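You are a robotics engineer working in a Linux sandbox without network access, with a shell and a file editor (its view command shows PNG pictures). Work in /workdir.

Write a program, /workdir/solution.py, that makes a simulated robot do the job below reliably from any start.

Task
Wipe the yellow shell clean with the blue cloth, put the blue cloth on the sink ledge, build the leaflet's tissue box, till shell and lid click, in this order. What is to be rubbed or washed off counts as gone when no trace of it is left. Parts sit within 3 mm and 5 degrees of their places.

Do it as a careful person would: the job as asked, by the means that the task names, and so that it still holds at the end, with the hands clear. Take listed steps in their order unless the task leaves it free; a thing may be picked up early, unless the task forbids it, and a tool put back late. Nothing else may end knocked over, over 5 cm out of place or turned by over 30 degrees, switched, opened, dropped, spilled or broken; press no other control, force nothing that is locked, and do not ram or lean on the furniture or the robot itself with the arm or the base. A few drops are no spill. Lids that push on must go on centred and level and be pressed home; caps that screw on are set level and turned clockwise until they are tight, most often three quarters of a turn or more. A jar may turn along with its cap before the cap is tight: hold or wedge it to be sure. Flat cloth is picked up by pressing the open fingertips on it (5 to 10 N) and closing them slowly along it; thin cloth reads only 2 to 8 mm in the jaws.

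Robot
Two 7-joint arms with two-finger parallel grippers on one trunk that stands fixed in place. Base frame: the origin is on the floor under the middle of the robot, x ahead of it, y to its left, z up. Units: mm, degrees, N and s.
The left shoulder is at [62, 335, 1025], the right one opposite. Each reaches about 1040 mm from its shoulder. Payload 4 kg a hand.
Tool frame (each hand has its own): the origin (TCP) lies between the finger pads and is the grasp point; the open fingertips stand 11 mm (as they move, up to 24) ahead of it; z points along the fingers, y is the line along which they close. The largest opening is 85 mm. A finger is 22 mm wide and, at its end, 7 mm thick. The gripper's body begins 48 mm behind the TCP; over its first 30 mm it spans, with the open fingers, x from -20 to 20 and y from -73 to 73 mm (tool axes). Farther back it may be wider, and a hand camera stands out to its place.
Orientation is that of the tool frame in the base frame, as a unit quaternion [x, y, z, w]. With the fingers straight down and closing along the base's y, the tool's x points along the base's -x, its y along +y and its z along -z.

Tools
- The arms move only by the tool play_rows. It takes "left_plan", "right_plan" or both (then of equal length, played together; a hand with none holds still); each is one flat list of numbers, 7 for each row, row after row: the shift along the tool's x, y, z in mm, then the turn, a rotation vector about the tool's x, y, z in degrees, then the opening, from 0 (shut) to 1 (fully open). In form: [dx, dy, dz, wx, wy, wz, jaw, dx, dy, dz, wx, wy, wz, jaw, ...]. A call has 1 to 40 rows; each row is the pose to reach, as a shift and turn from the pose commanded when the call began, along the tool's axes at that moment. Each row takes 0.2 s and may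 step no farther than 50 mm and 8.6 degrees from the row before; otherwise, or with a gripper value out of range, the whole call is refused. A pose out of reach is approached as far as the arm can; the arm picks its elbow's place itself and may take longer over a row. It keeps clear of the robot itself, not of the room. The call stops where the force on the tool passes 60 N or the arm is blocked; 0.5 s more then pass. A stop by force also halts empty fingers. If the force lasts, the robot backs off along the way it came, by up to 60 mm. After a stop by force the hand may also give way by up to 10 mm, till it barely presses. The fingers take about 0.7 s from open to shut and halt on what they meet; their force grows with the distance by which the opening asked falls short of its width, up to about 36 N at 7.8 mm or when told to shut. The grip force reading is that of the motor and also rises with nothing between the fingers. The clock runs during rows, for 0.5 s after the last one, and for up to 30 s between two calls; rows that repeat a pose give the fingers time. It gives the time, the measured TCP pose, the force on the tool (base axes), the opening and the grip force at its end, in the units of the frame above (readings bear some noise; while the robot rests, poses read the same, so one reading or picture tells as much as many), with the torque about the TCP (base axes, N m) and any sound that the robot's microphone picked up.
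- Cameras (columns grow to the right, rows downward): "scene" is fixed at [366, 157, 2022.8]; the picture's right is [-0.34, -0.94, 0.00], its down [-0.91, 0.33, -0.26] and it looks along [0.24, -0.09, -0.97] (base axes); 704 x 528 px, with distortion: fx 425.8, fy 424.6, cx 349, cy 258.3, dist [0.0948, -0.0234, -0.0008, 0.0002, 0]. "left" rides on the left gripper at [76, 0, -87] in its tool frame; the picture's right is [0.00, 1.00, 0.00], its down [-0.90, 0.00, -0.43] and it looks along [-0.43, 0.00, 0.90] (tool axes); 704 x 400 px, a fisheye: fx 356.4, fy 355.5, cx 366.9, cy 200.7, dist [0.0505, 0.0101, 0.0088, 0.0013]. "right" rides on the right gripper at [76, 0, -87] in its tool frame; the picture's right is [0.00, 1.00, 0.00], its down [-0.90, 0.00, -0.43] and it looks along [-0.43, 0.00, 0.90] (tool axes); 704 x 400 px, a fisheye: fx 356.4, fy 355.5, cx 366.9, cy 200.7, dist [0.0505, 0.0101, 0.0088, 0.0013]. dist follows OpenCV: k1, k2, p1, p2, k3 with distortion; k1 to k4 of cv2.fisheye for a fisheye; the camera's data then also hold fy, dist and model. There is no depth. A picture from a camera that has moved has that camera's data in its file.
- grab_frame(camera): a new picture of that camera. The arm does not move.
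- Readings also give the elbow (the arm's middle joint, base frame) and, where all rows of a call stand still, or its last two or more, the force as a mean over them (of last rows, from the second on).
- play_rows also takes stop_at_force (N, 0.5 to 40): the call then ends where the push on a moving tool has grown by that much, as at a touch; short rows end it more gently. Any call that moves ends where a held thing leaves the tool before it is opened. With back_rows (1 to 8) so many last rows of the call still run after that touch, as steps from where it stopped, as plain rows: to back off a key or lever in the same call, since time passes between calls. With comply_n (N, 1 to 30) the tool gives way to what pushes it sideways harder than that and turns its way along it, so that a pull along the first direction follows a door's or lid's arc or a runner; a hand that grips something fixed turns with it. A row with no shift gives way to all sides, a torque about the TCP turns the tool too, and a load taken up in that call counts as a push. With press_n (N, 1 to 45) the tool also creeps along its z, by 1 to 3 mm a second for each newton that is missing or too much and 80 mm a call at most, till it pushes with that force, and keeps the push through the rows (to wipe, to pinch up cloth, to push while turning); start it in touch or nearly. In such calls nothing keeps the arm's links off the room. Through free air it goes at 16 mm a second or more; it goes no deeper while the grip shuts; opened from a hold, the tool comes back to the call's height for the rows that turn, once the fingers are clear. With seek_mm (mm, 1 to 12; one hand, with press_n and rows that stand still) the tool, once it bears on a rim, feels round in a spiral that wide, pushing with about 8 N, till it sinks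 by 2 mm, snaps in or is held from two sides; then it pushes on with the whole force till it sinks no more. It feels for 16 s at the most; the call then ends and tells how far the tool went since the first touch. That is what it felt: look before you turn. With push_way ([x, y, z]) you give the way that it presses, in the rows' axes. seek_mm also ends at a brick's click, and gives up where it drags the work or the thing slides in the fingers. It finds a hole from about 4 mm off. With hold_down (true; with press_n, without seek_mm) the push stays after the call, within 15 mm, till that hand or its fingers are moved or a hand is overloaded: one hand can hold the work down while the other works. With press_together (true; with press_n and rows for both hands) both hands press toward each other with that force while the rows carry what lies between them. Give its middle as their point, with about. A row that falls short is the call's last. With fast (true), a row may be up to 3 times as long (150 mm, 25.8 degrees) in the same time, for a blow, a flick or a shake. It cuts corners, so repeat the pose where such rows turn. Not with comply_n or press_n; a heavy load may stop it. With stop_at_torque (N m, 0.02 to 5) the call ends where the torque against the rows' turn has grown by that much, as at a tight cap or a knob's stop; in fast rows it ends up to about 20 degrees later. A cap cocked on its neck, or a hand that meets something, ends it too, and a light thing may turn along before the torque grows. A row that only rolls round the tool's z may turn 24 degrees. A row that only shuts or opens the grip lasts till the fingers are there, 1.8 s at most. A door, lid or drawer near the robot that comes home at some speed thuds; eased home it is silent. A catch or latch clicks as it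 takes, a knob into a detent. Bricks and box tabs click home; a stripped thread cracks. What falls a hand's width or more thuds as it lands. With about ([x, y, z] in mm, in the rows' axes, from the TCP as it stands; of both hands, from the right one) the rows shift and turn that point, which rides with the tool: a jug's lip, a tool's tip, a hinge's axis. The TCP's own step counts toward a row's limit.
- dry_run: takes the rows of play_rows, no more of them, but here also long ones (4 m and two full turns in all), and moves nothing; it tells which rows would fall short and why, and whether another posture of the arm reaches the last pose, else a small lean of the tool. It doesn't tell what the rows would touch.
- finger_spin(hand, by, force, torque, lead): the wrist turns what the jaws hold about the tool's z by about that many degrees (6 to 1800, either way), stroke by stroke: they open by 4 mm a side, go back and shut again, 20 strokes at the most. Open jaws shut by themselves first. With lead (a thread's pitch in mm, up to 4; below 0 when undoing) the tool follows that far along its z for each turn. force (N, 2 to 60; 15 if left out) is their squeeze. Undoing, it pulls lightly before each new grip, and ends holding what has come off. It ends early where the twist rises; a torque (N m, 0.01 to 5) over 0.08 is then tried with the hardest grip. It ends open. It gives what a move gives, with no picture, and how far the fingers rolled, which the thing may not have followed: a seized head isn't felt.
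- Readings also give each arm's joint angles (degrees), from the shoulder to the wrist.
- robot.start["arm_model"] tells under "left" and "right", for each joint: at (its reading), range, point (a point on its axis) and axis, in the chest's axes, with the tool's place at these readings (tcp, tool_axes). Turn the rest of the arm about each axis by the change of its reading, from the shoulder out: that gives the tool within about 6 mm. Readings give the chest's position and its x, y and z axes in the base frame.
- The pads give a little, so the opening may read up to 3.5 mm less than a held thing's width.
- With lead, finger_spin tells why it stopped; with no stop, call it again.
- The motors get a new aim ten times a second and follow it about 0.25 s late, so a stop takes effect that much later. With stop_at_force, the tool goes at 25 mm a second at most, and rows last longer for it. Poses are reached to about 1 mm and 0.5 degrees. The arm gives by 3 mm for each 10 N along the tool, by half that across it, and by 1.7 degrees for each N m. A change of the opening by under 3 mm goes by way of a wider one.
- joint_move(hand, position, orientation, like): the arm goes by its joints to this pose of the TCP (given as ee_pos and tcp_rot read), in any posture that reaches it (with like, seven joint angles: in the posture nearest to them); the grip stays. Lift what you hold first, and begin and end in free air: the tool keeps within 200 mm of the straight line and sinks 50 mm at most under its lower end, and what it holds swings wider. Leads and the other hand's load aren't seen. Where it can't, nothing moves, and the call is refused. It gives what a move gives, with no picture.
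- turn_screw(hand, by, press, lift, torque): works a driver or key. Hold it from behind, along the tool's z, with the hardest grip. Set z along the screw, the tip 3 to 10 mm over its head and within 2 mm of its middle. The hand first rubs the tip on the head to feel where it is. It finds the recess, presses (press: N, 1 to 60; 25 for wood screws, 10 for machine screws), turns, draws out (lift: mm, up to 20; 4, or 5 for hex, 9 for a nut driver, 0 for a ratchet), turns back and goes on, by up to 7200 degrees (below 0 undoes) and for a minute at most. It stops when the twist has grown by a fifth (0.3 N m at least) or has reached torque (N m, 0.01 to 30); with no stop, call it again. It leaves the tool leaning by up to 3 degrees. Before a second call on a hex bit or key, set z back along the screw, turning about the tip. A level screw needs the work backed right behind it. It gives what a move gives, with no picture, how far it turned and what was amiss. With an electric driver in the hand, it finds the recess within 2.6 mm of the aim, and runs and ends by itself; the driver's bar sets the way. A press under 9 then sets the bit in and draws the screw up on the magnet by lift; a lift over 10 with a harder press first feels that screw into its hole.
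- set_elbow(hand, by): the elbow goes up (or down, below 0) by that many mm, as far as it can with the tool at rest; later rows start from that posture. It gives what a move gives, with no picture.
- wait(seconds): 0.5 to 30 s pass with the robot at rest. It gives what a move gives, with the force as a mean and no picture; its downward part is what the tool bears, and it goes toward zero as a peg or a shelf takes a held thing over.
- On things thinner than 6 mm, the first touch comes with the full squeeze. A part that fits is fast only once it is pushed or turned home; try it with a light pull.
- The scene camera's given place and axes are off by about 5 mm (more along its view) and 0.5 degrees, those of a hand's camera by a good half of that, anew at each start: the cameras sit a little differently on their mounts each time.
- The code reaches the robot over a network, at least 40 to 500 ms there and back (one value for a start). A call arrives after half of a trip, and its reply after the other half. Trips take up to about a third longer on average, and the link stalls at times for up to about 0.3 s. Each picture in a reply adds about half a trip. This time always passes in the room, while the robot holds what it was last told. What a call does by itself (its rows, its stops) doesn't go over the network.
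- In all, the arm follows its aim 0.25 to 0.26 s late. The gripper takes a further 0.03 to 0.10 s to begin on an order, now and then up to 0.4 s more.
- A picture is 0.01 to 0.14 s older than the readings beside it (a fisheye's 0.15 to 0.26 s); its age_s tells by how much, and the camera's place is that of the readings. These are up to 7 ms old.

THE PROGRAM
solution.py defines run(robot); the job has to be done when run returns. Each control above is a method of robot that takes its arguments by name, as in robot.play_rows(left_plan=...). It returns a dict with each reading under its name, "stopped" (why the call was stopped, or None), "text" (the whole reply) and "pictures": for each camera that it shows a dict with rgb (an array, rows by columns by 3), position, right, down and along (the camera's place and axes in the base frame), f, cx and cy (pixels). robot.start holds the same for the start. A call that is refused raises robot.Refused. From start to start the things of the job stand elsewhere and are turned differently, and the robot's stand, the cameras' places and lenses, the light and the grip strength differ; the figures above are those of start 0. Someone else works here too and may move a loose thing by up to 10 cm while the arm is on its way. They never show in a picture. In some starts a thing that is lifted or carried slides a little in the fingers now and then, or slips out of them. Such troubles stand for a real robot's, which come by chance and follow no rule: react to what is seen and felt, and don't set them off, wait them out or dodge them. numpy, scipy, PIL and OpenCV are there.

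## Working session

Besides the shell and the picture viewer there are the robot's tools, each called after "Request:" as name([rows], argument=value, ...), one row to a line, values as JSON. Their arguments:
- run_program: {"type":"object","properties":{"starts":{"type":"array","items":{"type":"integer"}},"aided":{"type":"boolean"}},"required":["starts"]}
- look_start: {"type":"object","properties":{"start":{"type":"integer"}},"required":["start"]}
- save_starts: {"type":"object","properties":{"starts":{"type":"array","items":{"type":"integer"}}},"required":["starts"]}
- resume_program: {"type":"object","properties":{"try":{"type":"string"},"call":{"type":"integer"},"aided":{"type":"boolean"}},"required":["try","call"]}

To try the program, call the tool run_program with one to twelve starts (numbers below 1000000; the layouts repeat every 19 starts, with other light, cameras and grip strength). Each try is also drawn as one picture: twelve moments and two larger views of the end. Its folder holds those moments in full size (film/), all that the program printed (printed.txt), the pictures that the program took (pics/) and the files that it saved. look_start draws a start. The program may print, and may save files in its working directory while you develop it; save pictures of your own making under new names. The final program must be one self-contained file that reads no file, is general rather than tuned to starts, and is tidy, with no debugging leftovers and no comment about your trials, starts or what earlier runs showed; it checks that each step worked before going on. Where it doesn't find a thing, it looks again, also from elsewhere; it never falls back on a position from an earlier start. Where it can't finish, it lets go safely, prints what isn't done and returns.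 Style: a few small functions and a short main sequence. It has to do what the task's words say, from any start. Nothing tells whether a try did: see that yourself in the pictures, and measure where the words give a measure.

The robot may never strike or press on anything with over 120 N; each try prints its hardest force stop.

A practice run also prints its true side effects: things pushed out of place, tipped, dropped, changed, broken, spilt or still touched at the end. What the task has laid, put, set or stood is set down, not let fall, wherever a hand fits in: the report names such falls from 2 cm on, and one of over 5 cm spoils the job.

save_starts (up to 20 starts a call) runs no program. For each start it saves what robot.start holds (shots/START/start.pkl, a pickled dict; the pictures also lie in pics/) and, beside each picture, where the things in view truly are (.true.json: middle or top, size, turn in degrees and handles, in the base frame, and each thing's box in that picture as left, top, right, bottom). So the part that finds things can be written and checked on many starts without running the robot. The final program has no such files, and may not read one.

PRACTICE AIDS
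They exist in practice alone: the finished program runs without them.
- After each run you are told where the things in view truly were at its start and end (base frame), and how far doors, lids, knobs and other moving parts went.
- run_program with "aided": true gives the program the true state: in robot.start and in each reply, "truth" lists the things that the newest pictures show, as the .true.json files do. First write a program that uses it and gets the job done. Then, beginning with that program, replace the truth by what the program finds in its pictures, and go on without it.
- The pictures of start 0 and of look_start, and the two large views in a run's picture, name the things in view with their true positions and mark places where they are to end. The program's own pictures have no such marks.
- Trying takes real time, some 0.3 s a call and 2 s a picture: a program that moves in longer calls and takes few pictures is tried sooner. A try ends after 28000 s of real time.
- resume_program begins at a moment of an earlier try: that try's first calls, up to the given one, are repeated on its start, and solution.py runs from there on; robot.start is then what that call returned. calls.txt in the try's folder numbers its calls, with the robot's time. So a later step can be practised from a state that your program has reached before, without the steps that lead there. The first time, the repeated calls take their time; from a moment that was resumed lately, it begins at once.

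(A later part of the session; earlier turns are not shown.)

Request:
run_program(starts=[104,107,101,108], aided=true)

```text
start 104: the program ran to its end; ended at 1476 s after 823 calls; force stops 0; side effects: none; picture: runs/026_start104/film.png
truly, at the start (base frame, mm): blue cloth middle [394.0, -403.0, 856.0], its own corners [[345.0, -290.0, 851.0], [347.0, -308.0, 860.0], [361.0, -293.0, 857.0], [359.0, -298.0, 855.0]], 27% lying open; yellow shell middle [493.0, -109.0, 889.0], turned -75.0 degrees; sink ledge top [387.0, -435.0, 850.0], turned -90.0 degrees; green box base middle [511.0, 101.0, 859.0], turned -173.0 degrees; slim tissue pack middle [457.0, 253.0, 876.0], turned 76.0 degrees; steel press frame middle [410.0, 490.0, 880.0], turned -90.0 degrees; green divider middle [465.0, 363.0, 894.0], turned -90.0 degrees; toothpick pot middle [623.0, -160.0, 897.0], turned -17.0 degrees; quilted lid middle [508.0, 490.0, 879.0], turned -90.0 degrees; pine parts board middle [510.0, 455.0, 861.0], turned -90.0 degrees; tissue box leaflet middle [850.0, 193.0, 983.0], turned -89.0 degrees
truly, at the end (base frame, mm): blue cloth middle [394.0, -403.0, 856.0], its own corners [[345.0, -290.0, 851.0], [347.0, -308.0, 860.0], [361.0, -293.0, 857.0], [359.0, -298.0, 855.0]], 27% lying open; yellow shell middle [601.0, 75.0, 901.0], turned -57.0 degrees; sink ledge top [387.0, -435.0, 850.0], turned -90.0 degrees; green box base middle [600.0, 74.0, 859.0], turned -57.0 degrees; slim tissue pack middle [585.0, 92.0, 882.0], turned 123.0 degrees; steel press frame middle [593.0, 98.0, 916.0], turned 123.0 degrees; green divider middle [465.0, 362.0, 894.0], turned -90.0 degrees; toothpick pot middle [623.0, -160.0, 897.0], turned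 -17.0 degrees; quilted lid middle [594.0, 95.0, 935.0], turned 125.0 degrees; pine parts board middle [511.0, 454.0, 861.0], turned -90.0 degrees; sponge middle [705.0, 495.0, 866.0]; sink plug middle [660.0, 630.0, 873.0], turned -90.0 degrees
truly, parts that move: towel dispenser cover turns from 0 (shut) to 80 (open) degrees: 0 at the start, 0 to 0 on the way, 0 at the end; soap pump slides from 0 (shut) to 14 (open) mm: -0 at the start, -0 to -0 on the way, -0 at the end; left top drawer slides from 0 (shut) to 400 (open) mm: 0 at the start, 0 to 0 on the way, 0 at the end
tissue pack: it is not where it was; trying again
steel frame: it slipped out of the fingers; trying again
steel frame: the grasp missed; trying again
steel frame: it slipped out of the fingers; trying again
steel frame: it slipped out of the fingers; trying again
quilted lid: it slipped out of the fingers; trying again
quilted lid: it slipped out of the fingers; trying again
quilted lid: the grasp missed; trying again
quilted lid: the grasp missed; trying again
quilted lid: the grasp missed; trying again
quilted lid: the grasp missed; trying again
Stopped: the box is not to be made out. Not done: building the box.

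start 107: the program ran to its end; ended at 880 s after 475 calls; force stops 0; side effects: none; picture: runs/026_start107/film.png
truly, at the start (base frame, mm): blue cloth middle [394.0, -403.0, 856.0], its own corners [[345.0, -290.0, 851.0], [347.0, -308.0, 860.0], [361.0, -293.0, 857.0], [359.0, -298.0, 855.0]], 27% lying open; yellow shell middle [512.0, -93.0, 889.0], turned 143.0 degrees; sink ledge top [387.0, -435.0, 850.0], turned -90.0 degrees; green box base middle [429.0, 189.0, 859.0], turned -85.0 degrees; slim tissue pack middle [616.0, 297.0, 881.0], turned 138.0 degrees; steel press frame middle [410.0, 490.0, 880.0], turned -90.0 degrees; green divider middle [465.0, 363.0, 894.0], turned -90.0 degrees; toothpick pot middle [539.0, 129.0, 897.0], turned -17.0 degrees; quilted lid middle [508.0, 490.0, 879.0], turned -90.0 degrees; pine parts board middle [510.0, 455.0, 861.0], turned -90.0 degrees
truly, at the end (base frame, mm): blue cloth middle [394.0, -403.0, 856.0], its own corners [[345.0, -290.0, 851.0], [347.0, -308.0, 860.0], [361.0, -293.0, 857.0], [359.0, -298.0, 855.0]], 27% lying open; yellow shell middle [512.0, -93.0, 889.0], turned 143.0 degrees; sink ledge top [387.0, -435.0, 850.0], turned -90.0 degrees; green box base middle [412.0, 145.0, 859.0], turned 90.0 degrees; slim tissue pack middle [412.0, 121.0, 882.0], turned 90.0 degrees; steel press frame middle [426.0, 321.0, 864.0], turned 159.0 degrees; green divider middle [483.0, 361.0, 894.0], turned -89.0 degrees; toothpick pot middle [539.0, 129.0, 897.0], turned -17.0 degrees; quilted lid middle [509.0, 488.0, 879.0], turned -86.0 degrees; pine parts board middle [513.0, 453.0, 861.0], turned -89.0 degrees; sponge middle [705.0, 495.0, 866.0]; sink plug middle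 [660.0, 630.0, 873.0], turned -90.0 degrees
truly, parts that move: towel dispenser cover turns from 0 (shut) to 80 (open) degrees: 0 at the start, 0 to 0 on the way, 0 at the end; soap pump slides from 0 (shut) to 14 (open) mm: -0 at the start, -0 to -0 on the way, -0 at the end
steel frame: it slipped out of the fingers; trying again
steel frame: the fingers met something; trying again
steel frame: the fingers met something; trying again
steel frame: the fingers met something; trying again
steel frame: the fingers met something; trying again
steel frame: the fingers met something; trying again
steel frame: it slipped out of the fingers; trying again
steel frame: the grasp missed; trying again
Stopped: the steel frame could not be handled. Not done: building the box.

start 101: the program ran to its end; ended at 1087 s after 596 calls; force stops 0; side effects: slim base on the floor; slim shell on the floor; slim pack on the floor; slim press on the floor; slim lid on the floor; picture: runs/026_start101/film.png
truly, at the start (base frame, mm): blue cloth middle [594.0, -553.0, 856.0], its own corners [[545.0, -440.0, 851.0], [547.0, -458.0, 860.0], [561.0, -443.0, 857.0], [559.0, -448.0, 855.0]], 27% lying open; yellow shell middle [671.0, -224.0, 889.0], turned -164.0 degrees; sink ledge top [587.0, -585.0, 850.0], turned -90.0 degrees; green box base middle [733.0, 55.0, 859.0], turned 162.0 degrees; slim tissue pack middle [810.0, 340.0, 884.0], turned -90.0 degrees; steel press frame middle [610.0, 340.0, 880.0], turned -90.0 degrees; green divider middle [665.0, 213.0, 894.0], turned -90.0 degrees; toothpick pot middle [665.0, -357.0, 897.0], turned -80.0 degrees; quilted lid middle [708.0, 340.0, 879.0], turned -90.0 degrees
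truly, at the end (base frame, mm): blue cloth middle [594.0, -553.0, 856.0], its own corners [[545.0, -440.0, 851.0], [547.0, -458.0, 860.0], [561.0, -443.0, 857.0], [559.0, -448.0, 855.0]], 27% lying open; yellow shell middle [361.0, -12.0, 43.0], turned 98.0 degrees; sink ledge top [587.0, -585.0, 850.0], turned -90.0 degrees; green box base middle [473.0, -36.0, 9.0], turned 83.0 degrees; slim tissue pack middle [272.0, -12.0, 35.0], turned 87.0 degrees; steel press frame middle [478.0, -194.0, 8.0], turned 50.0 degrees; green divider middle [662.0, 244.0, 894.0], turned -96.0 degrees; toothpick pot middle [665.0, -357.0, 897.0], turned -80.0 degrees; quilted lid middle [322.0, -37.0, 7.0], turned 79.0 degrees; pine parts board middle [716.0, 332.0, 861.0], turned -96.0 degrees
truly, parts that move: towel dispenser cover turns from 0 (shut) to 80 (open) degrees: 0 at the start, 0 to 0 on the way, 0 at the end; soap pump slides from 0 (shut) to 14 (open) mm: -0 at the start, -0 to -0 on the way, -0 at the end; left top drawer slides from 0 (shut) to 400 (open) mm: 0 at the start, 0 to 0 on the way, 0 at the end
steel frame: it slipped out of the fingers; trying again
quilted lid: it is not where it was; trying again
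quilted lid: it slipped out of the fingers; trying again
quilted lid: it slipped out of the fingers; trying again
quilted lid: the grasp missed; trying again
quilted lid: the grasp missed; trying again
quilted lid: the grasp missed; trying again
quilted lid: the grasp missed; trying again
Stopped: the yellow shell is not to be seen. Not done: building the box.

start 108: the program ran to its end; ended at 841 s after 513 calls; force stops 0; side effects: none; picture: runs/026_start108/film.png
truly, at the start (base frame, mm): blue cloth middle [544.0, -403.0, 856.0], its own corners [[495.0, -290.0, 851.0], [497.0, -308.0, 860.0], [511.0, -293.0, 857.0], [509.0, -298.0, 855.0]], 27% lying open; yellow shell middle [539.0, 66.0, 889.0], turned 88.0 degrees; sink ledge top [537.0, -435.0, 850.0], turned -90.0 degrees; green box base middle [705.0, 62.0, 859.0], turned 43.0 degrees; slim tissue pack middle [804.0, 308.0, 881.0], turned 118.0 degrees; steel press frame middle [542.0, 465.0, 880.0], turned -90.0 degrees; green divider middle [596.0, 338.0, 894.0], turned -90.0 degrees; toothpick pot middle [709.0, -119.0, 897.0], turned -28.0 degrees; quilted lid middle [640.0, 465.0, 879.0], turned -90.0 degrees; pine parts board middle [641.0, 430.0, 861.0], turned -90.0 degrees
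truly, at the end (base frame, mm): blue cloth middle [544.0, -403.0, 856.0], its own corners [[495.0, -290.0, 851.0], [497.0, -308.0, 860.0], [511.0, -293.0, 857.0], [509.0, -298.0, 855.0]], 27% lying open; yellow shell middle [685.0, 134.0, 895.0], turned 90.0 degrees; sink ledge top [537.0, -435.0, 850.0], turned -90.0 degrees; green box base middle [685.0, 134.0, 859.0], turned 90.0 degrees; slim tissue pack middle [686.0, 112.0, 882.0], turned 90.0 degrees; steel press frame middle [686.0, 112.0, 916.0], turned 90.0 degrees; green divider middle [596.0, 338.0, 894.0], turned -90.0 degrees; toothpick pot middle [709.0, -119.0, 897.0], turned -28.0 degrees; quilted lid middle [685.0, 109.0, 935.0], turned 90.0 degrees; pine parts board middle [641.0, 430.0, 861.0], turned -90.0 degrees
truly, parts that move: towel dispenser cover turns from 0 (shut) to 80 (open) degrees: 0 at the start, 0 to 0 on the way, 0 at the end; soap pump slides from 0 (shut) to 14 (open) mm: -0 at the start, -0 to -0 on the way, -0 at the end
green base: it is not where it was; trying again
steel frame: it slipped out of the fingers; trying again
steel frame: it is not where it was; trying again
quilted lid: it slipped out of the fingers; trying again
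```

```bash
cd /workdir; for s in 101; do sed -n '/fit_in frame/,$p' runs/026_start$s/log.txt | grep -v "as much as was\|END\|let_go\|press " | sed 's/  */ /g; s/\[ /[/g; s/ \]/]/g; s/\.0\b//g' | cut -c1-125; done
```

```text
 238.6 #126 fit_in frame 0
 244.8 #132 = inspect L err [-0.2 0.1 0.] yaw -0.3 tilt 0/0 ag 0.97
 255.6 #138 = locate frame err [0. 0.1 0.8] yaw 0.1 tilt 0/0 ag [0.94, 0.78]
 270.7 #149 = grasp L w 56.1 lean 0
 277.6 #151 DROP frame at 88 (607,63,996|-47)
 279.2 #152 ~SLID frame [-33.2 -36.8 135.6] tilt 25 tcp (606,63,1015|-47) w 85.1
 281.3 #154 LANDED [611, 112, 870] tilt 25 true off seat [140.3 -8. -46.5] yaw -82 tilt 25
 281.3 #154 !! Setback insert it slipped out of the fingers w [85.1, 85]
 284.2 #157 = seated False ag 0.78 true off seat [140.3 -8. -46.5] yaw -82 tilt 25
 284.2 #157 find frame (606,63,850|0)
 290.7 #163 = spot frame 1 err [-0.2 3.7 -0.4] yaw -0 tilt 23.2/25 ag [0.87]
 290.7 #163 fit_in frame 1
 290.7 #163 mend_box frame
 299.9 #169 = inspect L err [-0.7 0.1 0.] yaw -0.3 tilt 0/0 ag 0.84
 299.9 #169 = seated True ag 0.94 true off seat [-1.7 -1. 0.] yaw 0 tilt 0
 299.9 #169 drag L frame base
 312.3 #173 = feel touch (608,129,882|98) short 1.2 F [1.1 1.1 1.6]
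 316.9 #175 ~MOVED frame [611, 112, 870] -> [604, 138, 859] yaw -172 178 tilt 0 tcp [602. 171. 876.]
 316.9 #175 ~MOVED divider [665, 213, 894] -> [664, 219, 894] yaw -90 -91 tilt 3 tcp [602. 171. 876.]
 316.9 #175 ~MOVED lid [708, 340, 879] -> [709, 343, 879] yaw -90 -91 tilt 0 tcp [602. 171. 876.]
 320.4 #177 find frame (605,153,861|-172)
 329.1 #183 = spot frame 1 err [-0.8 -0.1 1.9] yaw -0.2 tilt 0/0 ag [0.93]
 329.1 #183 drag L frame base
 341.8 #188 ~MOVED frame [604, 138, 858] -> [604, 172, 859] yaw 178 173 tilt 0 tcp [610. 201. 877.]
 341.8 #188 ~MOVED divider [664, 219, 894] -> [663, 240, 894] yaw -91 -95 tilt 0 tcp [610. 201. 877.]
 341.8 #188 ~MOVED lid [709, 345, 879] -> [716, 363, 879] yaw -91 -95 tilt 0 tcp [610. 201. 877.]
 344.1 #189 ~MOVED divider [663, 240, 894] -> [662, 244, 894] yaw -95 -96 tilt 0 tcp [609. 203. 987.]
 344.1 #189 ~MOVED lid [716, 363, 879] -> [717, 366, 879] yaw -95 -96 tilt 0 tcp [609. 203. 987.]
 345.5 #190 find frame (607,183,852|178)
 353.6 #196 = spot frame 1 err [-0.4 0.1 1.8] yaw 0.2 tilt 0/0 ag [0.91]
 353.6 #196 drag L frame divider
 364 #200 = feel touch (602,153,877|-97) short 4.2 F [-0.2 -0.5 0.4]
 368.6 #202 ~MOVED frame [604, 173, 858] -> [597, 137, 859] yaw 173 180 tilt 0 tcp [598. 111. 877.]
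 370.7 #203 ~MOVED base [603, -6, 859] -> [601, -9, 859] yaw 90 90 tilt 0 tcp [595. 108. 987.]
 370.7 #203 ~MOVED pack [604, -31, 882] -> [603, -34, 882] yaw 90 90 tilt 0 tcp [595. 108. 987.]
 372.1 #204 find frame (599,128,852|173)
 379.8 #210 = spot frame 1 err [-0.2 -0. 1.9] yaw -0.3 tilt 0/0 ag [0.93]
 379.8 #210 drag L frame base
 390.4 #214 = feel touch (598,157,877|89) short 4.3 F [-0.4 0.4 -0.1]
 395 #216 ~MOVED frame [597, 136, 858] -> [591, 171, 859] yaw 180 167 tilt 0 tcp [598. 200. 877.]
 398.6 #218 find frame (597,181,852|180)
 406.8 #224 = spot frame 1 err [-0.3 -0.6 1.9] yaw 0.2 tilt 0/0 ag [0.92]
 416 #230 = inspect L err [-0.5 -0.3 0.] yaw 0.3 tilt 0/0 ag 0.96
 425.3 #236 = locate frame err [0.6 -0.3 1.1] yaw 0.6 tilt 0/0 ag [0.77, 0.75]
 449.6 #252 = grasp L w 56.2 lean 0
 456.1 #256 = check_hold err [0.4 -0.2 1.5] yaw 0.1 tilt 0.6/0 ag 0.79
 469.4 #265 = feel touch (602,-34,928|-90) short 4 F [0.2 -0.1 0.8]
 469.4 #265 = insert true off seat [-1.7 0. 0.] yaw 0 tilt 0
 490.8 #283 = inspect L err [-0.5 0.7 0.] yaw 0.3 tilt 0/0 ag 0.95
 490.8 #283 = seated True ag 0.84 true off seat [-1.7 0. 0.] yaw 0 tilt 0
 490.8 #283 fit_in shell 0
 504.1 #290 = inspect R err [-0.1 0.6 0.] yaw 0.3 tilt 0/0 ag 0.91
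 516.2 #296 = locate shell err [0.3 -0. 0.3] yaw 0.3 tilt 0/0 ag [0.78, 0.86]
 536.6 #310 = grasp R w 72.1 lean 0
 544 #314 = check_hold err [0.2 -0.1 1.6] yaw 0.3 tilt 0.4/0 ag 0.88
 559.8 #323 ~ heard: snap
 559.8 #323 = feel touch (601,-9,912|-89) short 4 F [-0.1 0.5 -1.2]
 559.8 #323 = insert true off seat [0. 0. 0.] yaw 1 tilt 0
 563.2 #326 = seated True ag 0.88 true off seat [0. 0. 0.] yaw 1 tilt 0
 563.2 #326 fit_in lid 0
 575.6 #333 = inspect L err [-0.4 -0.2 0.] yaw 0.7 tilt 0/0 ag 0.82
 586.5 #339 !! Setback locate it is not where it was w [85.3, 85.1]
 586.5 #339 = seated False ag 0.34 true off seat [400. -116. -56.] yaw -6 tilt 0
 586.5 #339 find lid (709,340,872|-90)
 595 #345 = spot lid 1 err [-0.1 0.7 1.1] yaw 0.2 tilt 0/0 ag [0.96]
 595 #345 fit_in lid 1
 595 #345 mend_box lid
 604.3 #351 = inspect L err [-0.3 -0.4 0.] yaw 0.6 tilt 0/0 ag 0.82
 615.5 #357 = locate lid err [-0.1 -0. 0.7] yaw 0.1 tilt 0/0 ag [0.9, 0.9]
 623.3 #363 = grasp L w 71.9 lean 0
 630.9 #365 DROP lid at 4 (603,-30,998|-88)
 632.5 #366 ~SLID lid [-1. 6.4 69.3] tilt 19 tcp (602,-31,1017|-88) w 84.8
 634.5 #368 LANDED [596, -30, 932] tilt 19 true off seat [4. 5. -3.] yaw 2 tilt 19
 634.5 #368 !! Setback insert it slipped out of the fingers w [84.8, 85.1]
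 637.4 #371 = seated False ag 0.9 true off seat [4. 5. -3.] yaw 2 tilt 19
 637.4 #371 find pot (666,-356,851|-3)
 649.2 #378 = spot pot 1 err [-1.8 0.2 1.3] yaw 0 tilt 0/0 ag [0.32]
 649.2 #378 find lid (602,-31,850|0)
 662.6 #384 = spot lid 1 err [0.2 2. 0.6] yaw 0.1 tilt 17.3/19 ag [0.88]
 662.6 #384 fit_in lid 2
 662.6 #384 mend_box lid
 662.6 #384 stage lid (602,-34,928|91)
 662.6 #384 bring lid (736,-171,850|-120)
 691.3 #390 = locate lid err [-0.3 1.6 1.7] yaw 0.1 tilt 18.3/19 ag [0.87, 0.85]
 713 #403 = grasp R w 76.8 lean 15
 714.7 #404 ~MOVED shell [600, -9, 895] -> [610, -8, 895] yaw 91 92 tilt 0 tcp [602. -30. 975.]
 714.7 #404 ~MOVED base [600, -9, 859] -> [610, -8, 859] yaw 91 92 tilt 0 tcp [602. -30. 975.]
 714.7 #404 ~MOVED pack [600, -34, 882] -> [608, -33, 882] yaw 91 91 tilt 0 tcp [602. -30. 975.]
 714.7 #404 ~MOVED frame [600, -33, 917] -> [608, -32, 916] yaw 91 92 tilt 0 tcp [602. -30. 975.]
 714.7 #404 ~SLID lid [2.2 13.1 27.3] tilt 12 tcp (602,-30,975|93) w 0
 714.7 #404 !! Setback bring it slipped out of the fingers w [84.8, 0]
 718.3 #407 = seated False ag 0.85 true off seat [8.3 8.6 -5.] yaw 0 tilt 12
 718.3 #407 find lid (602,-30,850|0)
 725.9 #413 = spot lid 1 err [0.3 1. 0.2] yaw -0.5 tilt 10.2/12 ag [0.91]
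 725.9 #413 fit_in lid 3
 725.9 #413 mend_box lid
 725.9 #413 stage lid (602,-34,928|91)
 725.9 #413 bring lid (736,-171,850|-120)
 754.4 #419 = locate lid err [0.2 0.6 1.2] yaw -0.5 tilt 11.7/12 ag [0.88, 0.83]
 768.9 #427 ~MOVED shell [610, -8, 895] -> [607, -9, 895] yaw 92 91 tilt 1 tcp [607. -25. 948.]
 768.9 #427 ~MOVED base [610, -8, 859] -> [607, -9, 859] yaw 92 91 tilt 1 tcp [607. -25. 948.]
 768.9 #427 ~MOVED pack [608, -33, 882] -> [604, -33, 882] yaw 91 91 tilt 1 tcp [607. -25. 948.]
 768.9 #427 ~MOVED frame [608, -32, 916] -> [604, -33, 917] yaw 92 91 tilt 1 tcp [607. -25. 948.]
 768.9 #427 !! Setback grasp the grasp missed w [84.8, 78.6]
 772.3 #430 = seated False ag 0.83 true off seat [9.1 7.3 -5.] yaw 0 tilt 12
 772.3 #430 find pot (665,-355,851|-5)
 780.7 #436 = spot pot 1 err [-1.5 0.3 0.3] yaw 0 tilt 0/0 ag [0.28]
 780.7 #436 find lid (601,-25,924|-88)
 793.5 #442 = spot lid 1 err [-0.1 0.5 -0.2] yaw 0.4 tilt 6.3/12 ag [0.83]
 793.5 #442 fit_in lid 4
 793.5 #442 mend_box lid
 793.5 #442 stage lid (602,-34,928|91)
 793.5 #442 bring lid (736,-171,850|60)
 820.5 #448 = locate lid err [-0.1 1.4 1.2] yaw 0.4 tilt 12/12 ag [0.93, 0.82]
 833.9 #455 ~MOVED shell [607, -9, 895] -> [579, -9, 895] yaw 91 91 tilt 0 tcp [604. -25. 947.]
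 833.9 #455 ~MOVED base [607, -9, 859] -> [579, -9, 859] yaw 91 91 tilt 0 tcp [604. -25. 947.]
 833.9 #455 ~MOVED pack [605, -33, 882] -> [575, -34, 882] yaw 91 91 tilt 0 tcp [604. -25. 947.]
 833.9 #455 ~MOVED frame [605, -33, 916] -> [574, -33, 916] yaw 91 91 tilt 0 tcp [604. -25. 947.]
 833.9 #455 ~MOVED lid [600, -25, 930] -> [572, -26, 930] yaw 91 91 tilt 15 tcp [604. -25. 947.]
 833.9 #455 !! Setback grasp the grasp missed w [84.8, 31.1]
 837.3 #458 = seated False ag 0.82 true off seat [8.1 7.3 -6.] yaw 0 tilt 13
 837.3 #458 find lid (599,-25,924|91)
 845.2 #464 = spot lid 1 err [0.8 2.3 0.6] yaw -0 tilt 12.8/13 ag [0.93]
 845.2 #464 fit_in lid 5
 845.2 #464 mend_box lid
 845.2 #464 stage lid (602,-34,928|91)
 845.2 #464 bring lid (736,-171,850|60)
 871.2 #470 = locate lid err [0.6 1.7 1.7] yaw -0 tilt 12.8/13 ag [0.94, 0.88]
 892.8 #482 ~MOVED shell [579, -9, 895] -> [550, -10, 895] yaw 91 91 tilt 1 tcp [575. -25. 945.]
 892.8 #482 ~MOVED base [579, -9, 859] -> [551, -10, 859] yaw 91 91 tilt 1 tcp [575. -25. 945.]
 892.8 #482 ~MOVED pack [575, -34, 882] -> [547, -34, 882] yaw 91 90 tilt 1 tcp [575. -25. 945.]
 892.8 #482 ~MOVED frame [574, -33, 917] -> [545, -33, 916] yaw 91 91 tilt 1 tcp [575. -25. 945.]
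 892.8 #482 ~MOVED lid [571, -26, 929] -> [543, -26, 929] yaw 91 91 tilt 14 tcp [575. -25. 945.]
 892.8 #482 !! Setback grasp the grasp missed w [84.8, 31.6]
 896.2 #485 = seated False ag 0.88 true off seat [9. 11. -6.] yaw 0 tilt 9
 896.2 #485 find pot (665,-356,850|-2)
 906 #491 = spot pot 1 err [-1.9 0.2 0.8] yaw 0 tilt 0/0 ag [0.29]
 906 #491 find lid (570,-25,924|91)
 919.6 #497 = spot lid 1 err [0.3 2.2 -0.6] yaw 0.2 tilt 10.1/9 ag [0.92]
 919.6 #497 fit_in lid 6
 919.6 #497 mend_box lid
 927.7 #503 find shell (601,-9,856|91)
 935.8 #509 = spot shell 1 err [0. 1.9 0.1] yaw -179.7 tilt 0/4 ag [0.7]
 944.5 #515 = inspect R err [0.6 4.2 1.] yaw -179.8 tilt 0/4 ag 0.65
 954.9 #521 = locate lid err [0.1 1.2 1.1] yaw 0.3 tilt 8.8/9 ag [0.94, 0.9]
 977.6 #535 ~MOVED shell [548, -10, 894] -> [520, -9, 897] yaw 90 90 tilt 7 tcp [541. -26. 945.]
 977.6 #535 ~MOVED base [550, -10, 858] -> [526, -9, 855] yaw 90 91 tilt 14 tcp [541. -26. 945.]
 977.6 #535 ~MOVED pack [545, -34, 881] -> [521, -34, 877] yaw 90 90 tilt 14 tcp [541. -26. 945.]
 977.6 #535 ~MOVED frame [542, -33, 915] -> [512, -33, 911] yaw 90 91 tilt 14 tcp [541. -26. 945.]
 977.6 #535 ~MOVED lid [538, -26, 928] -> [509, -25, 928] yaw 90 90 tilt 18 tcp [541. -26. 945.]
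 977.6 #535 ~ heard: pop
 977.6 #535 !! Setback grasp the grasp missed w [84.8, 32.3]
 978.6 #536 ~MOVED shell [520, -9, 897] -> [518, -9, 891] yaw 90 90 tilt 14 tcp [540. -26. 945.]
 978.6 #536 ~MOVED frame [512, -33, 911] -> [508, -33, 910] yaw 91 90 tilt 14 tcp [540. -26. 945.]
 979.7 #537 ~MOVED shell [518, -9, 891] -> [343, -7, 53] yaw 90 90 tilt 7 tcp [547. -25. 989.]
 979.7 #537 ~MOVED base [526, -9, 855] -> [473, -29, 31] yaw 91 72 tilt 37 tcp [547. -25. 989.]
 979.7 #537 ~MOVED pack [520, -34, 877] -> [270, -10, 37] yaw 91 89 tilt 170 tcp [547. -25. 989.]
 979.7 #537 ~MOVED frame [508, -33, 910] -> [472, -188, 17] yaw 90 51 tilt 1 tcp [547. -25. 989.]
 979.7 #537 ~MOVED lid [505, -26, 926] -> [321, -37, 7] yaw 92 79 tilt 180 tcp [547. -25. 989.]
 979.7 #537 ~ heard: thud, thud, thud, thud
 981.1 #538 ~MOVED shell [343, -7, 53] -> [361, -12, 43] yaw 90 98 tilt 6 tcp [547. -26. 988.]
 981.1 #538 ~MOVED base [473, -29, 31] -> [473, -36, 9] yaw 72 83 tilt 0 tcp [547. -26. 988.]
 981.1 #538 ~MOVED pack [270, -10, 37] -> [272, -12, 35] yaw 89 88 tilt 165 tcp [547. -26. 988.]
 981.1 #538 ~MOVED frame [472, -188, 17] -> [478, -194, 8] yaw 51 50 tilt 0 tcp [547. -26. 988.]
 981.1 #538 = seated False ag 0.9 true off seat [5.6 149.8 -78.] yaw -4 tilt 180
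 981.1 #538 find lid (538,-26,922|90)
 989.1 #544 = spot lid 0 ag [0.36]
 997.6 #550 = spot lid 0 ag [0.49]
1019.1 #563 = spot lid 1 err [102.9 -621.2 840.6] yaw 14.2 tilt 19.2/180 ag [0.52]
1019.1 #563 fit_in lid 7
1019.1 #563 mend_box lid
1035.7 #570 find shell (546,-9,856|-90)
1044.8 #576 = spot shell 0 ag [0.27]
1054.3 #582 = spot shell 0 ag [0.46]
1077.3 #595 = spot shell 0 ag [0.4]
1077.3 #595 !! GiveUp find the yellow shell is not to be seen w [84.8, 85.2]
1087.1 #596 wall 1768.8725128173828 cpu 166.614125697
```

```bash
cd /workdir; ls; cat mk.sh; wc -l src/*; cat src/a_parts.py
```

```text
dev
lg.sh
mk.sh
pics
runs
shots
sm.sh
solution.py
src
src_016
src_021
src_024
start0
v
#!/bin/bash
# mk.sh [extra files]: builds solution.py
cd /workdir; { cat src/a_parts.py; echo; cat src/b_vision.py; echo; cat src/c_arm.py; echo; cat src/d_job.py; for f in "$@"; do cat dev/$f.py; done; } > solution.py; python3 -c "import solution"
  219 src/a_parts.py
  241 src/b_vision.py
  159 src/c_arm.py
  725 src/d_job.py
 1344 total
"""Wipe the shell, lay the cloth on the sink ledge and build the slim tissue box.

Poses are 4 x 4 matrices in the base frame, in mm and degrees. A part's origin is the middle
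of its underside and its x runs along it; on base and shell, +x is the pot's end.
"""
import contextlib
import copy
import itertools
import re

import cv2
import numpy as np
from numpy.linalg import inv, norm
from scipy.spatial.transform import Rotation

COUNTER = 850.0
DOWN = np.diag([1.0, -1.0, -1.0, 1.0])


class Setback(Exception):
    """A step did not work; a fresh look and another try may mend it."""

    def __init__(self, reason, dropped_at=None):
        super().__init__(reason)
        self.dropped_at = dropped_at


class GiveUp(Exception):
    """A step failed in all of its tries."""


# ---------------------------------------------------------------- geometry

def shift(x=0.0, y=0.0, z=0.0):
    pose = np.eye(4)
    pose[:3, 3] = x, y, z
    return pose


def turn(x=0.0, y=0.0, z=0.0):
    pose = np.eye(4)
    pose[:3, :3] = cv2.Rodrigues(np.radians([x, y, z]))[0]
    return pose


def nudge(numbers):
    return shift(*numbers[:3]) @ turn(*numbers[3:])


def rotvec(pose):
    return Rotation.from_matrix(pose[:3, :3]).as_rotvec(degrees=True)


def yaw_of(pose):
    return np.degrees(np.arctan2(pose[1, 0] - pose[0, 1], pose[0, 0] + pose[1, 1]))


def tilt_of(pose):
    return np.degrees(np.arccos(min(pose[2, 2], 1)))


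def levelled(pose):
    return shift(*pose[:3, 3]) @ turn(z=yaw_of(pose))


def on_counter(pose):
    return shift(*pose[:2, 3], COUNTER) @ turn(z=yaw_of(pose))


def distance(a, b):
    return norm(a[:3, 3] - b[:3, 3])


def apply(poses, points):
    return points @ np.swapaxes(poses[..., :3, :3], -1, -2) + poses[..., None, :3, 3]


def grid(*axes):
    return np.stack(np.meshgrid(*axes, indexing='ij'), -1).astype(float)


def level_poses(rows):
    """One pose for each row of x, y, z and yaw."""
    poses = np.tile(np.eye(4), (len(rows), 1, 1))
    poses[:, :3, 3] = rows[:, :3]
    poses[:, :3, :3] = Rotation.from_euler('z', rows[:, 3:], degrees=True).as_matrix()
    return poses


def fingertip(opening):
    """How far the fingertips stand ahead of the TCP."""
    return np.interp(opening, [17, 35, 51, 68, 85], [24.3, 23.1, 20.6, 16.8, 11])


# ---------------------------------------------------------------- the parts

# The normals of the two faces that meet at an edge, each as (upward, outward). An edge shows
# where just one of them faces the camera, so that RIM and HOLE always do.
TOP, FOOT, INNER_FOOT = ((1, 0), (0, 1)), ((-1, 0), (0, 1)), ((-1, 0), (0, -1))
RIM, HOLE = ((1, 0), (-1, 0.05)), ((1, 0), (-1, -0.05))


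def edge(corners, z, kind=RIM):
    """Points on a level line that runs anticlockwise: place, direction and both normals."""
    corners = np.c_[corners, np.full(len(corners), float(z))]
    along = np.r_[0, np.cumsum(norm(np.diff(corners, axis=0), axis=1))]
    count = max(int(along[-1] / 4), 1)
    steps = (np.arange(count) + 0.5) * along[-1] / count
    before, place, after = (np.stack([np.interp(steps + d, along, c) for c in corners.T], 1)
                            for d in (-0.3, 0, 0.3))
    direction = (after - before) / norm(after - before, axis=1, keepdims=True)
    normals = [out * np.cross(direction, [0, 0, 1]) + [0, 0, up] for up, out in kind]
    return np.stack([place, direction, *normals], 1)


def oblong(length, width, radius=0.1):
    angle = np.radians(np.arange(0, 360, 90)[:, None] + np.linspace(0, 90, 9))
    x = np.c_[[1, -1, -1, 1]] * (length / 2 - radius) + radius * np.cos(angle)
    y = np.c_[[1, 1, -1, -1]] * (width / 2 - radius) + radius * np.sin(angle)
    return np.c_[x.ravel(), y.ravel()][np.r_[:36, 0]]


def oval(length, width, x=0):
    angle = np.radians(np.arange(0, 361, 6))
    return np.c_[x + length / 2 * np.cos(angle), width / 2 * np.sin(angle)]


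def upright(edges):
    """Stands level edges up in the plane of x and z."""
    return edges[..., [0, 2, 1]]


def barrel(radius, heights):
    """The sides of an upright cylinder."""
    spoke = lambda angle: turn(z=angle)[:3, 0]
    return np.array([[radius * spoke(a) + [0, 0, z], [0, 0, 1], spoke(a - 9), spoke(a + 9)]
                     for a in range(0, 360, 18) for z in heights])


def holds_at(x, y, z):
    """The hand's poses, fingers down, at a point of a part and at its mirror image."""
    return [shift(x, side * y, z) @ turn(z=flip) @ DOWN
            for side in ((1, -1) if y else (1,)) for flip in (0, 180)]


class Part:
    """What a part looks like, how it is held and where it belongs in the box.

    colour: its chroma at the points of patch.  sign: edges that only its +x end has.
    hold: the TCP on it.  width: what the jaws then read.  jaws: their opening to take and to
    leave it.  spins: turns that leave it the same.  mouth: how far above its seat it can catch.
    """

    def __init__(self, name, size, colour, patch, edges, hold, width, jaws, seat=None,
                 mouth=0, spins=(0, 180), yaws=range(0, 180, 9), sign=None, clicks=False):
        self.name, self.size, self.colour = name, np.array(size, float), np.array(colour)
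        self.patch, self.edges = patch[::max(len(patch) // 12, 1)], np.concatenate(edges)
        self.holds, self.width, self.jaws = holds_at(*hold), width, jaws
        self.seat, self.mouth, self.clicks = seat, mouth, clicks
        self.spins, self.yaws, self.sign = spins, yaws, sign
        self.body = grid(*(np.linspace(-s / 2, s / 2, int(s / 20) + 2) for s in size[:2]),
                         [0, size[2]]).reshape(-1, 3)
        self.room = [(-self.size / 2 - (20, 45, 300), self.size / 2 + (20, 45, 300))]
        self.twin, self.tipping = None, None

    def fallen(self, colour, edges, hold, jaws):
        """Makes the part's twin: the same thing lying on its side, with its top toward +x."""
        width, depth, height = self.size
        tipping = shift(-height / 2, 0, depth / 2) @ turn(y=90) @ turn(z=90)
        tip = lambda e: e @ tipping[:3, :3].T + np.outer([1, 0, 0, 0], tipping[:3, 3])
        self.twin = Part(self.name, (height, width, depth), colour, tip(self.patch),
                         [tip(e) for e in (self.edges, *edges)], hold, width, jaws,
                         spins=(0,), yaws=range(0, 360, 9))
        self.twin.twin, self.twin.tipping = self, tipping
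        return self.twin


DIVIDER_OUTLINE = [(32.4, 14), (32.4, 50.5), (20, 50.5), (19.7, 67), (17, 70),
                   (-17, 70), (-19.7, 67), (-20, 50.5), (-32.4, 50.5), (-32.4, 14)]
BASE = Part('green base', (209, 81, 18), (-0.62, -0.33), edge(oblong(185, 55), 12),
            [edge(oblong(208.6, 80.7, 12.7), 17.9, TOP)],
            hold=(0, 38.7, 32), width=3.5, jaws=(26, 16), seat=shift(), spins=(0,),
            sign=np.concatenate([edge(oval(38.6, 38.6, 75.5), 10.3),
                                 edge([(47.5, -20), (47.5, 20)], 10.3)]))
PACK = Part('tissue pack', (136, 57, 52), (-0.19, 0.03), edge(oblong(115, 40), 52),
            [edge(oblong(134.1, 55, 5.2), 49.4), edge(oval(86.9, 22.8), 52.1, HOLE)],
            hold=(0, 0, 38), width=57, jaws=(85, 68), seat=shift(-23.3, 0, 6), mouth=5)
FRAME = Part('steel frame', (132, 56, 17), (0.03, -0.04), edge(oblong(122, 42), 3),
             [edge(oblong(131.7, 55.1), 2.5)]
             + [edge(side * np.array([(45, 14.2), (-45, 14.2)]), 2.6, HOLE) for side in (-1, 1)],
             hold=(0, 0, 17), width=56, jaws=(70, 66), seat=shift(-23.3, 0, 58))
SHELL = Part('yellow shell', (200, 72, 78), (0.13, -0.38), edge(oblong(197, 69, 6), 78),
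             [edge(oblong(199.9, 71.7, 8.1), 77.5), edge(oblong(194.2, 65.9, 5.2), 78, HOLE),
              edge(oblong(199.4, 71.4, 8), 0, FOOT), edge(oblong(194, 66, 5), 0, INNER_FOOT)],
             hold=(0, 0, 55), width=72, jaws=(85, 85), seat=shift(0, 0, 6), mouth=12, spins=(0,),
             sign=np.concatenate([upright(edge([(x, 12), (x, 68)], y))
                                  for x in (47.3, 56.4) for y in (-28, 28)]), clicks=True)
DIVIDER = Part('green divider', (65, 3, 70), (-0.33, -0.33), upright(edge(oblong(30, 24) + (0, 48), 0)),
               [upright(edge(DIVIDER_OUTLINE, 1.4, TOP)), upright(edge(DIVIDER_OUTLINE, -1.4, FOOT))],
               hold=(0, 0, 78), width=3, jaws=(20, 7), seat=shift(51.8, 0, 6) @ turn(z=90), mouth=78)
POT = Part('toothpick pot', (34, 34, 94), (0.65, -0.15), edge(oval(24, 24), 87),
           [edge(oval(33.5, 33.5), 90.5, TOP), edge(oval(34.2, 34.2), 72.6, FOOT),
            edge(oval(33.3, 33.3), 1, FOOT), barrel(16.8, range(10, 90, 10))],
           hold=(0, 0, 90), width=34, jaws=(42, 39), seat=shift(75.5, 0, 6), mouth=5,
           spins=range(0, 360, 30), yaws=[0])
LID = Part('quilted lid', (150, 72, 14), (0.05, -0.115), edge(oblong(120, 48), 14),
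           [edge(oblong(149.7, 72.1, 7.7), 13.4, TOP), edge(oblong(149.8, 71.6, 7.7), 5.8, FOOT),
            edge(oblong(86, 23.3, 11.6), 13.4, HOLE)],
           hold=(0, 0, 22), width=72, jaws=(85, 85), seat=shift(-25, 0, 78), mouth=6, clicks=True)
FALLEN_POT = POT.fallen(POT.colour, [], hold=(-12, 0, 27), jaws=(56, 48))
FALLEN_DIVIDER = DIVIDER.fallen(BASE.colour,
                                [upright(edge([(-32.4, 14), (-32.4, 0), (32.4, 0), (32.4, 14)], 0))],
                                hold=(-7, 0, 15), jaws=(76, 74))
SHELL_WALLS = holds_at(0, 34.5, 60)
PARTS = (BASE, PACK, FRAME, SHELL, DIVIDER, POT, LID)
CLOTH = 'blue cloth'
ON_BOARD = (DIVIDER, LID, FRAME)
```

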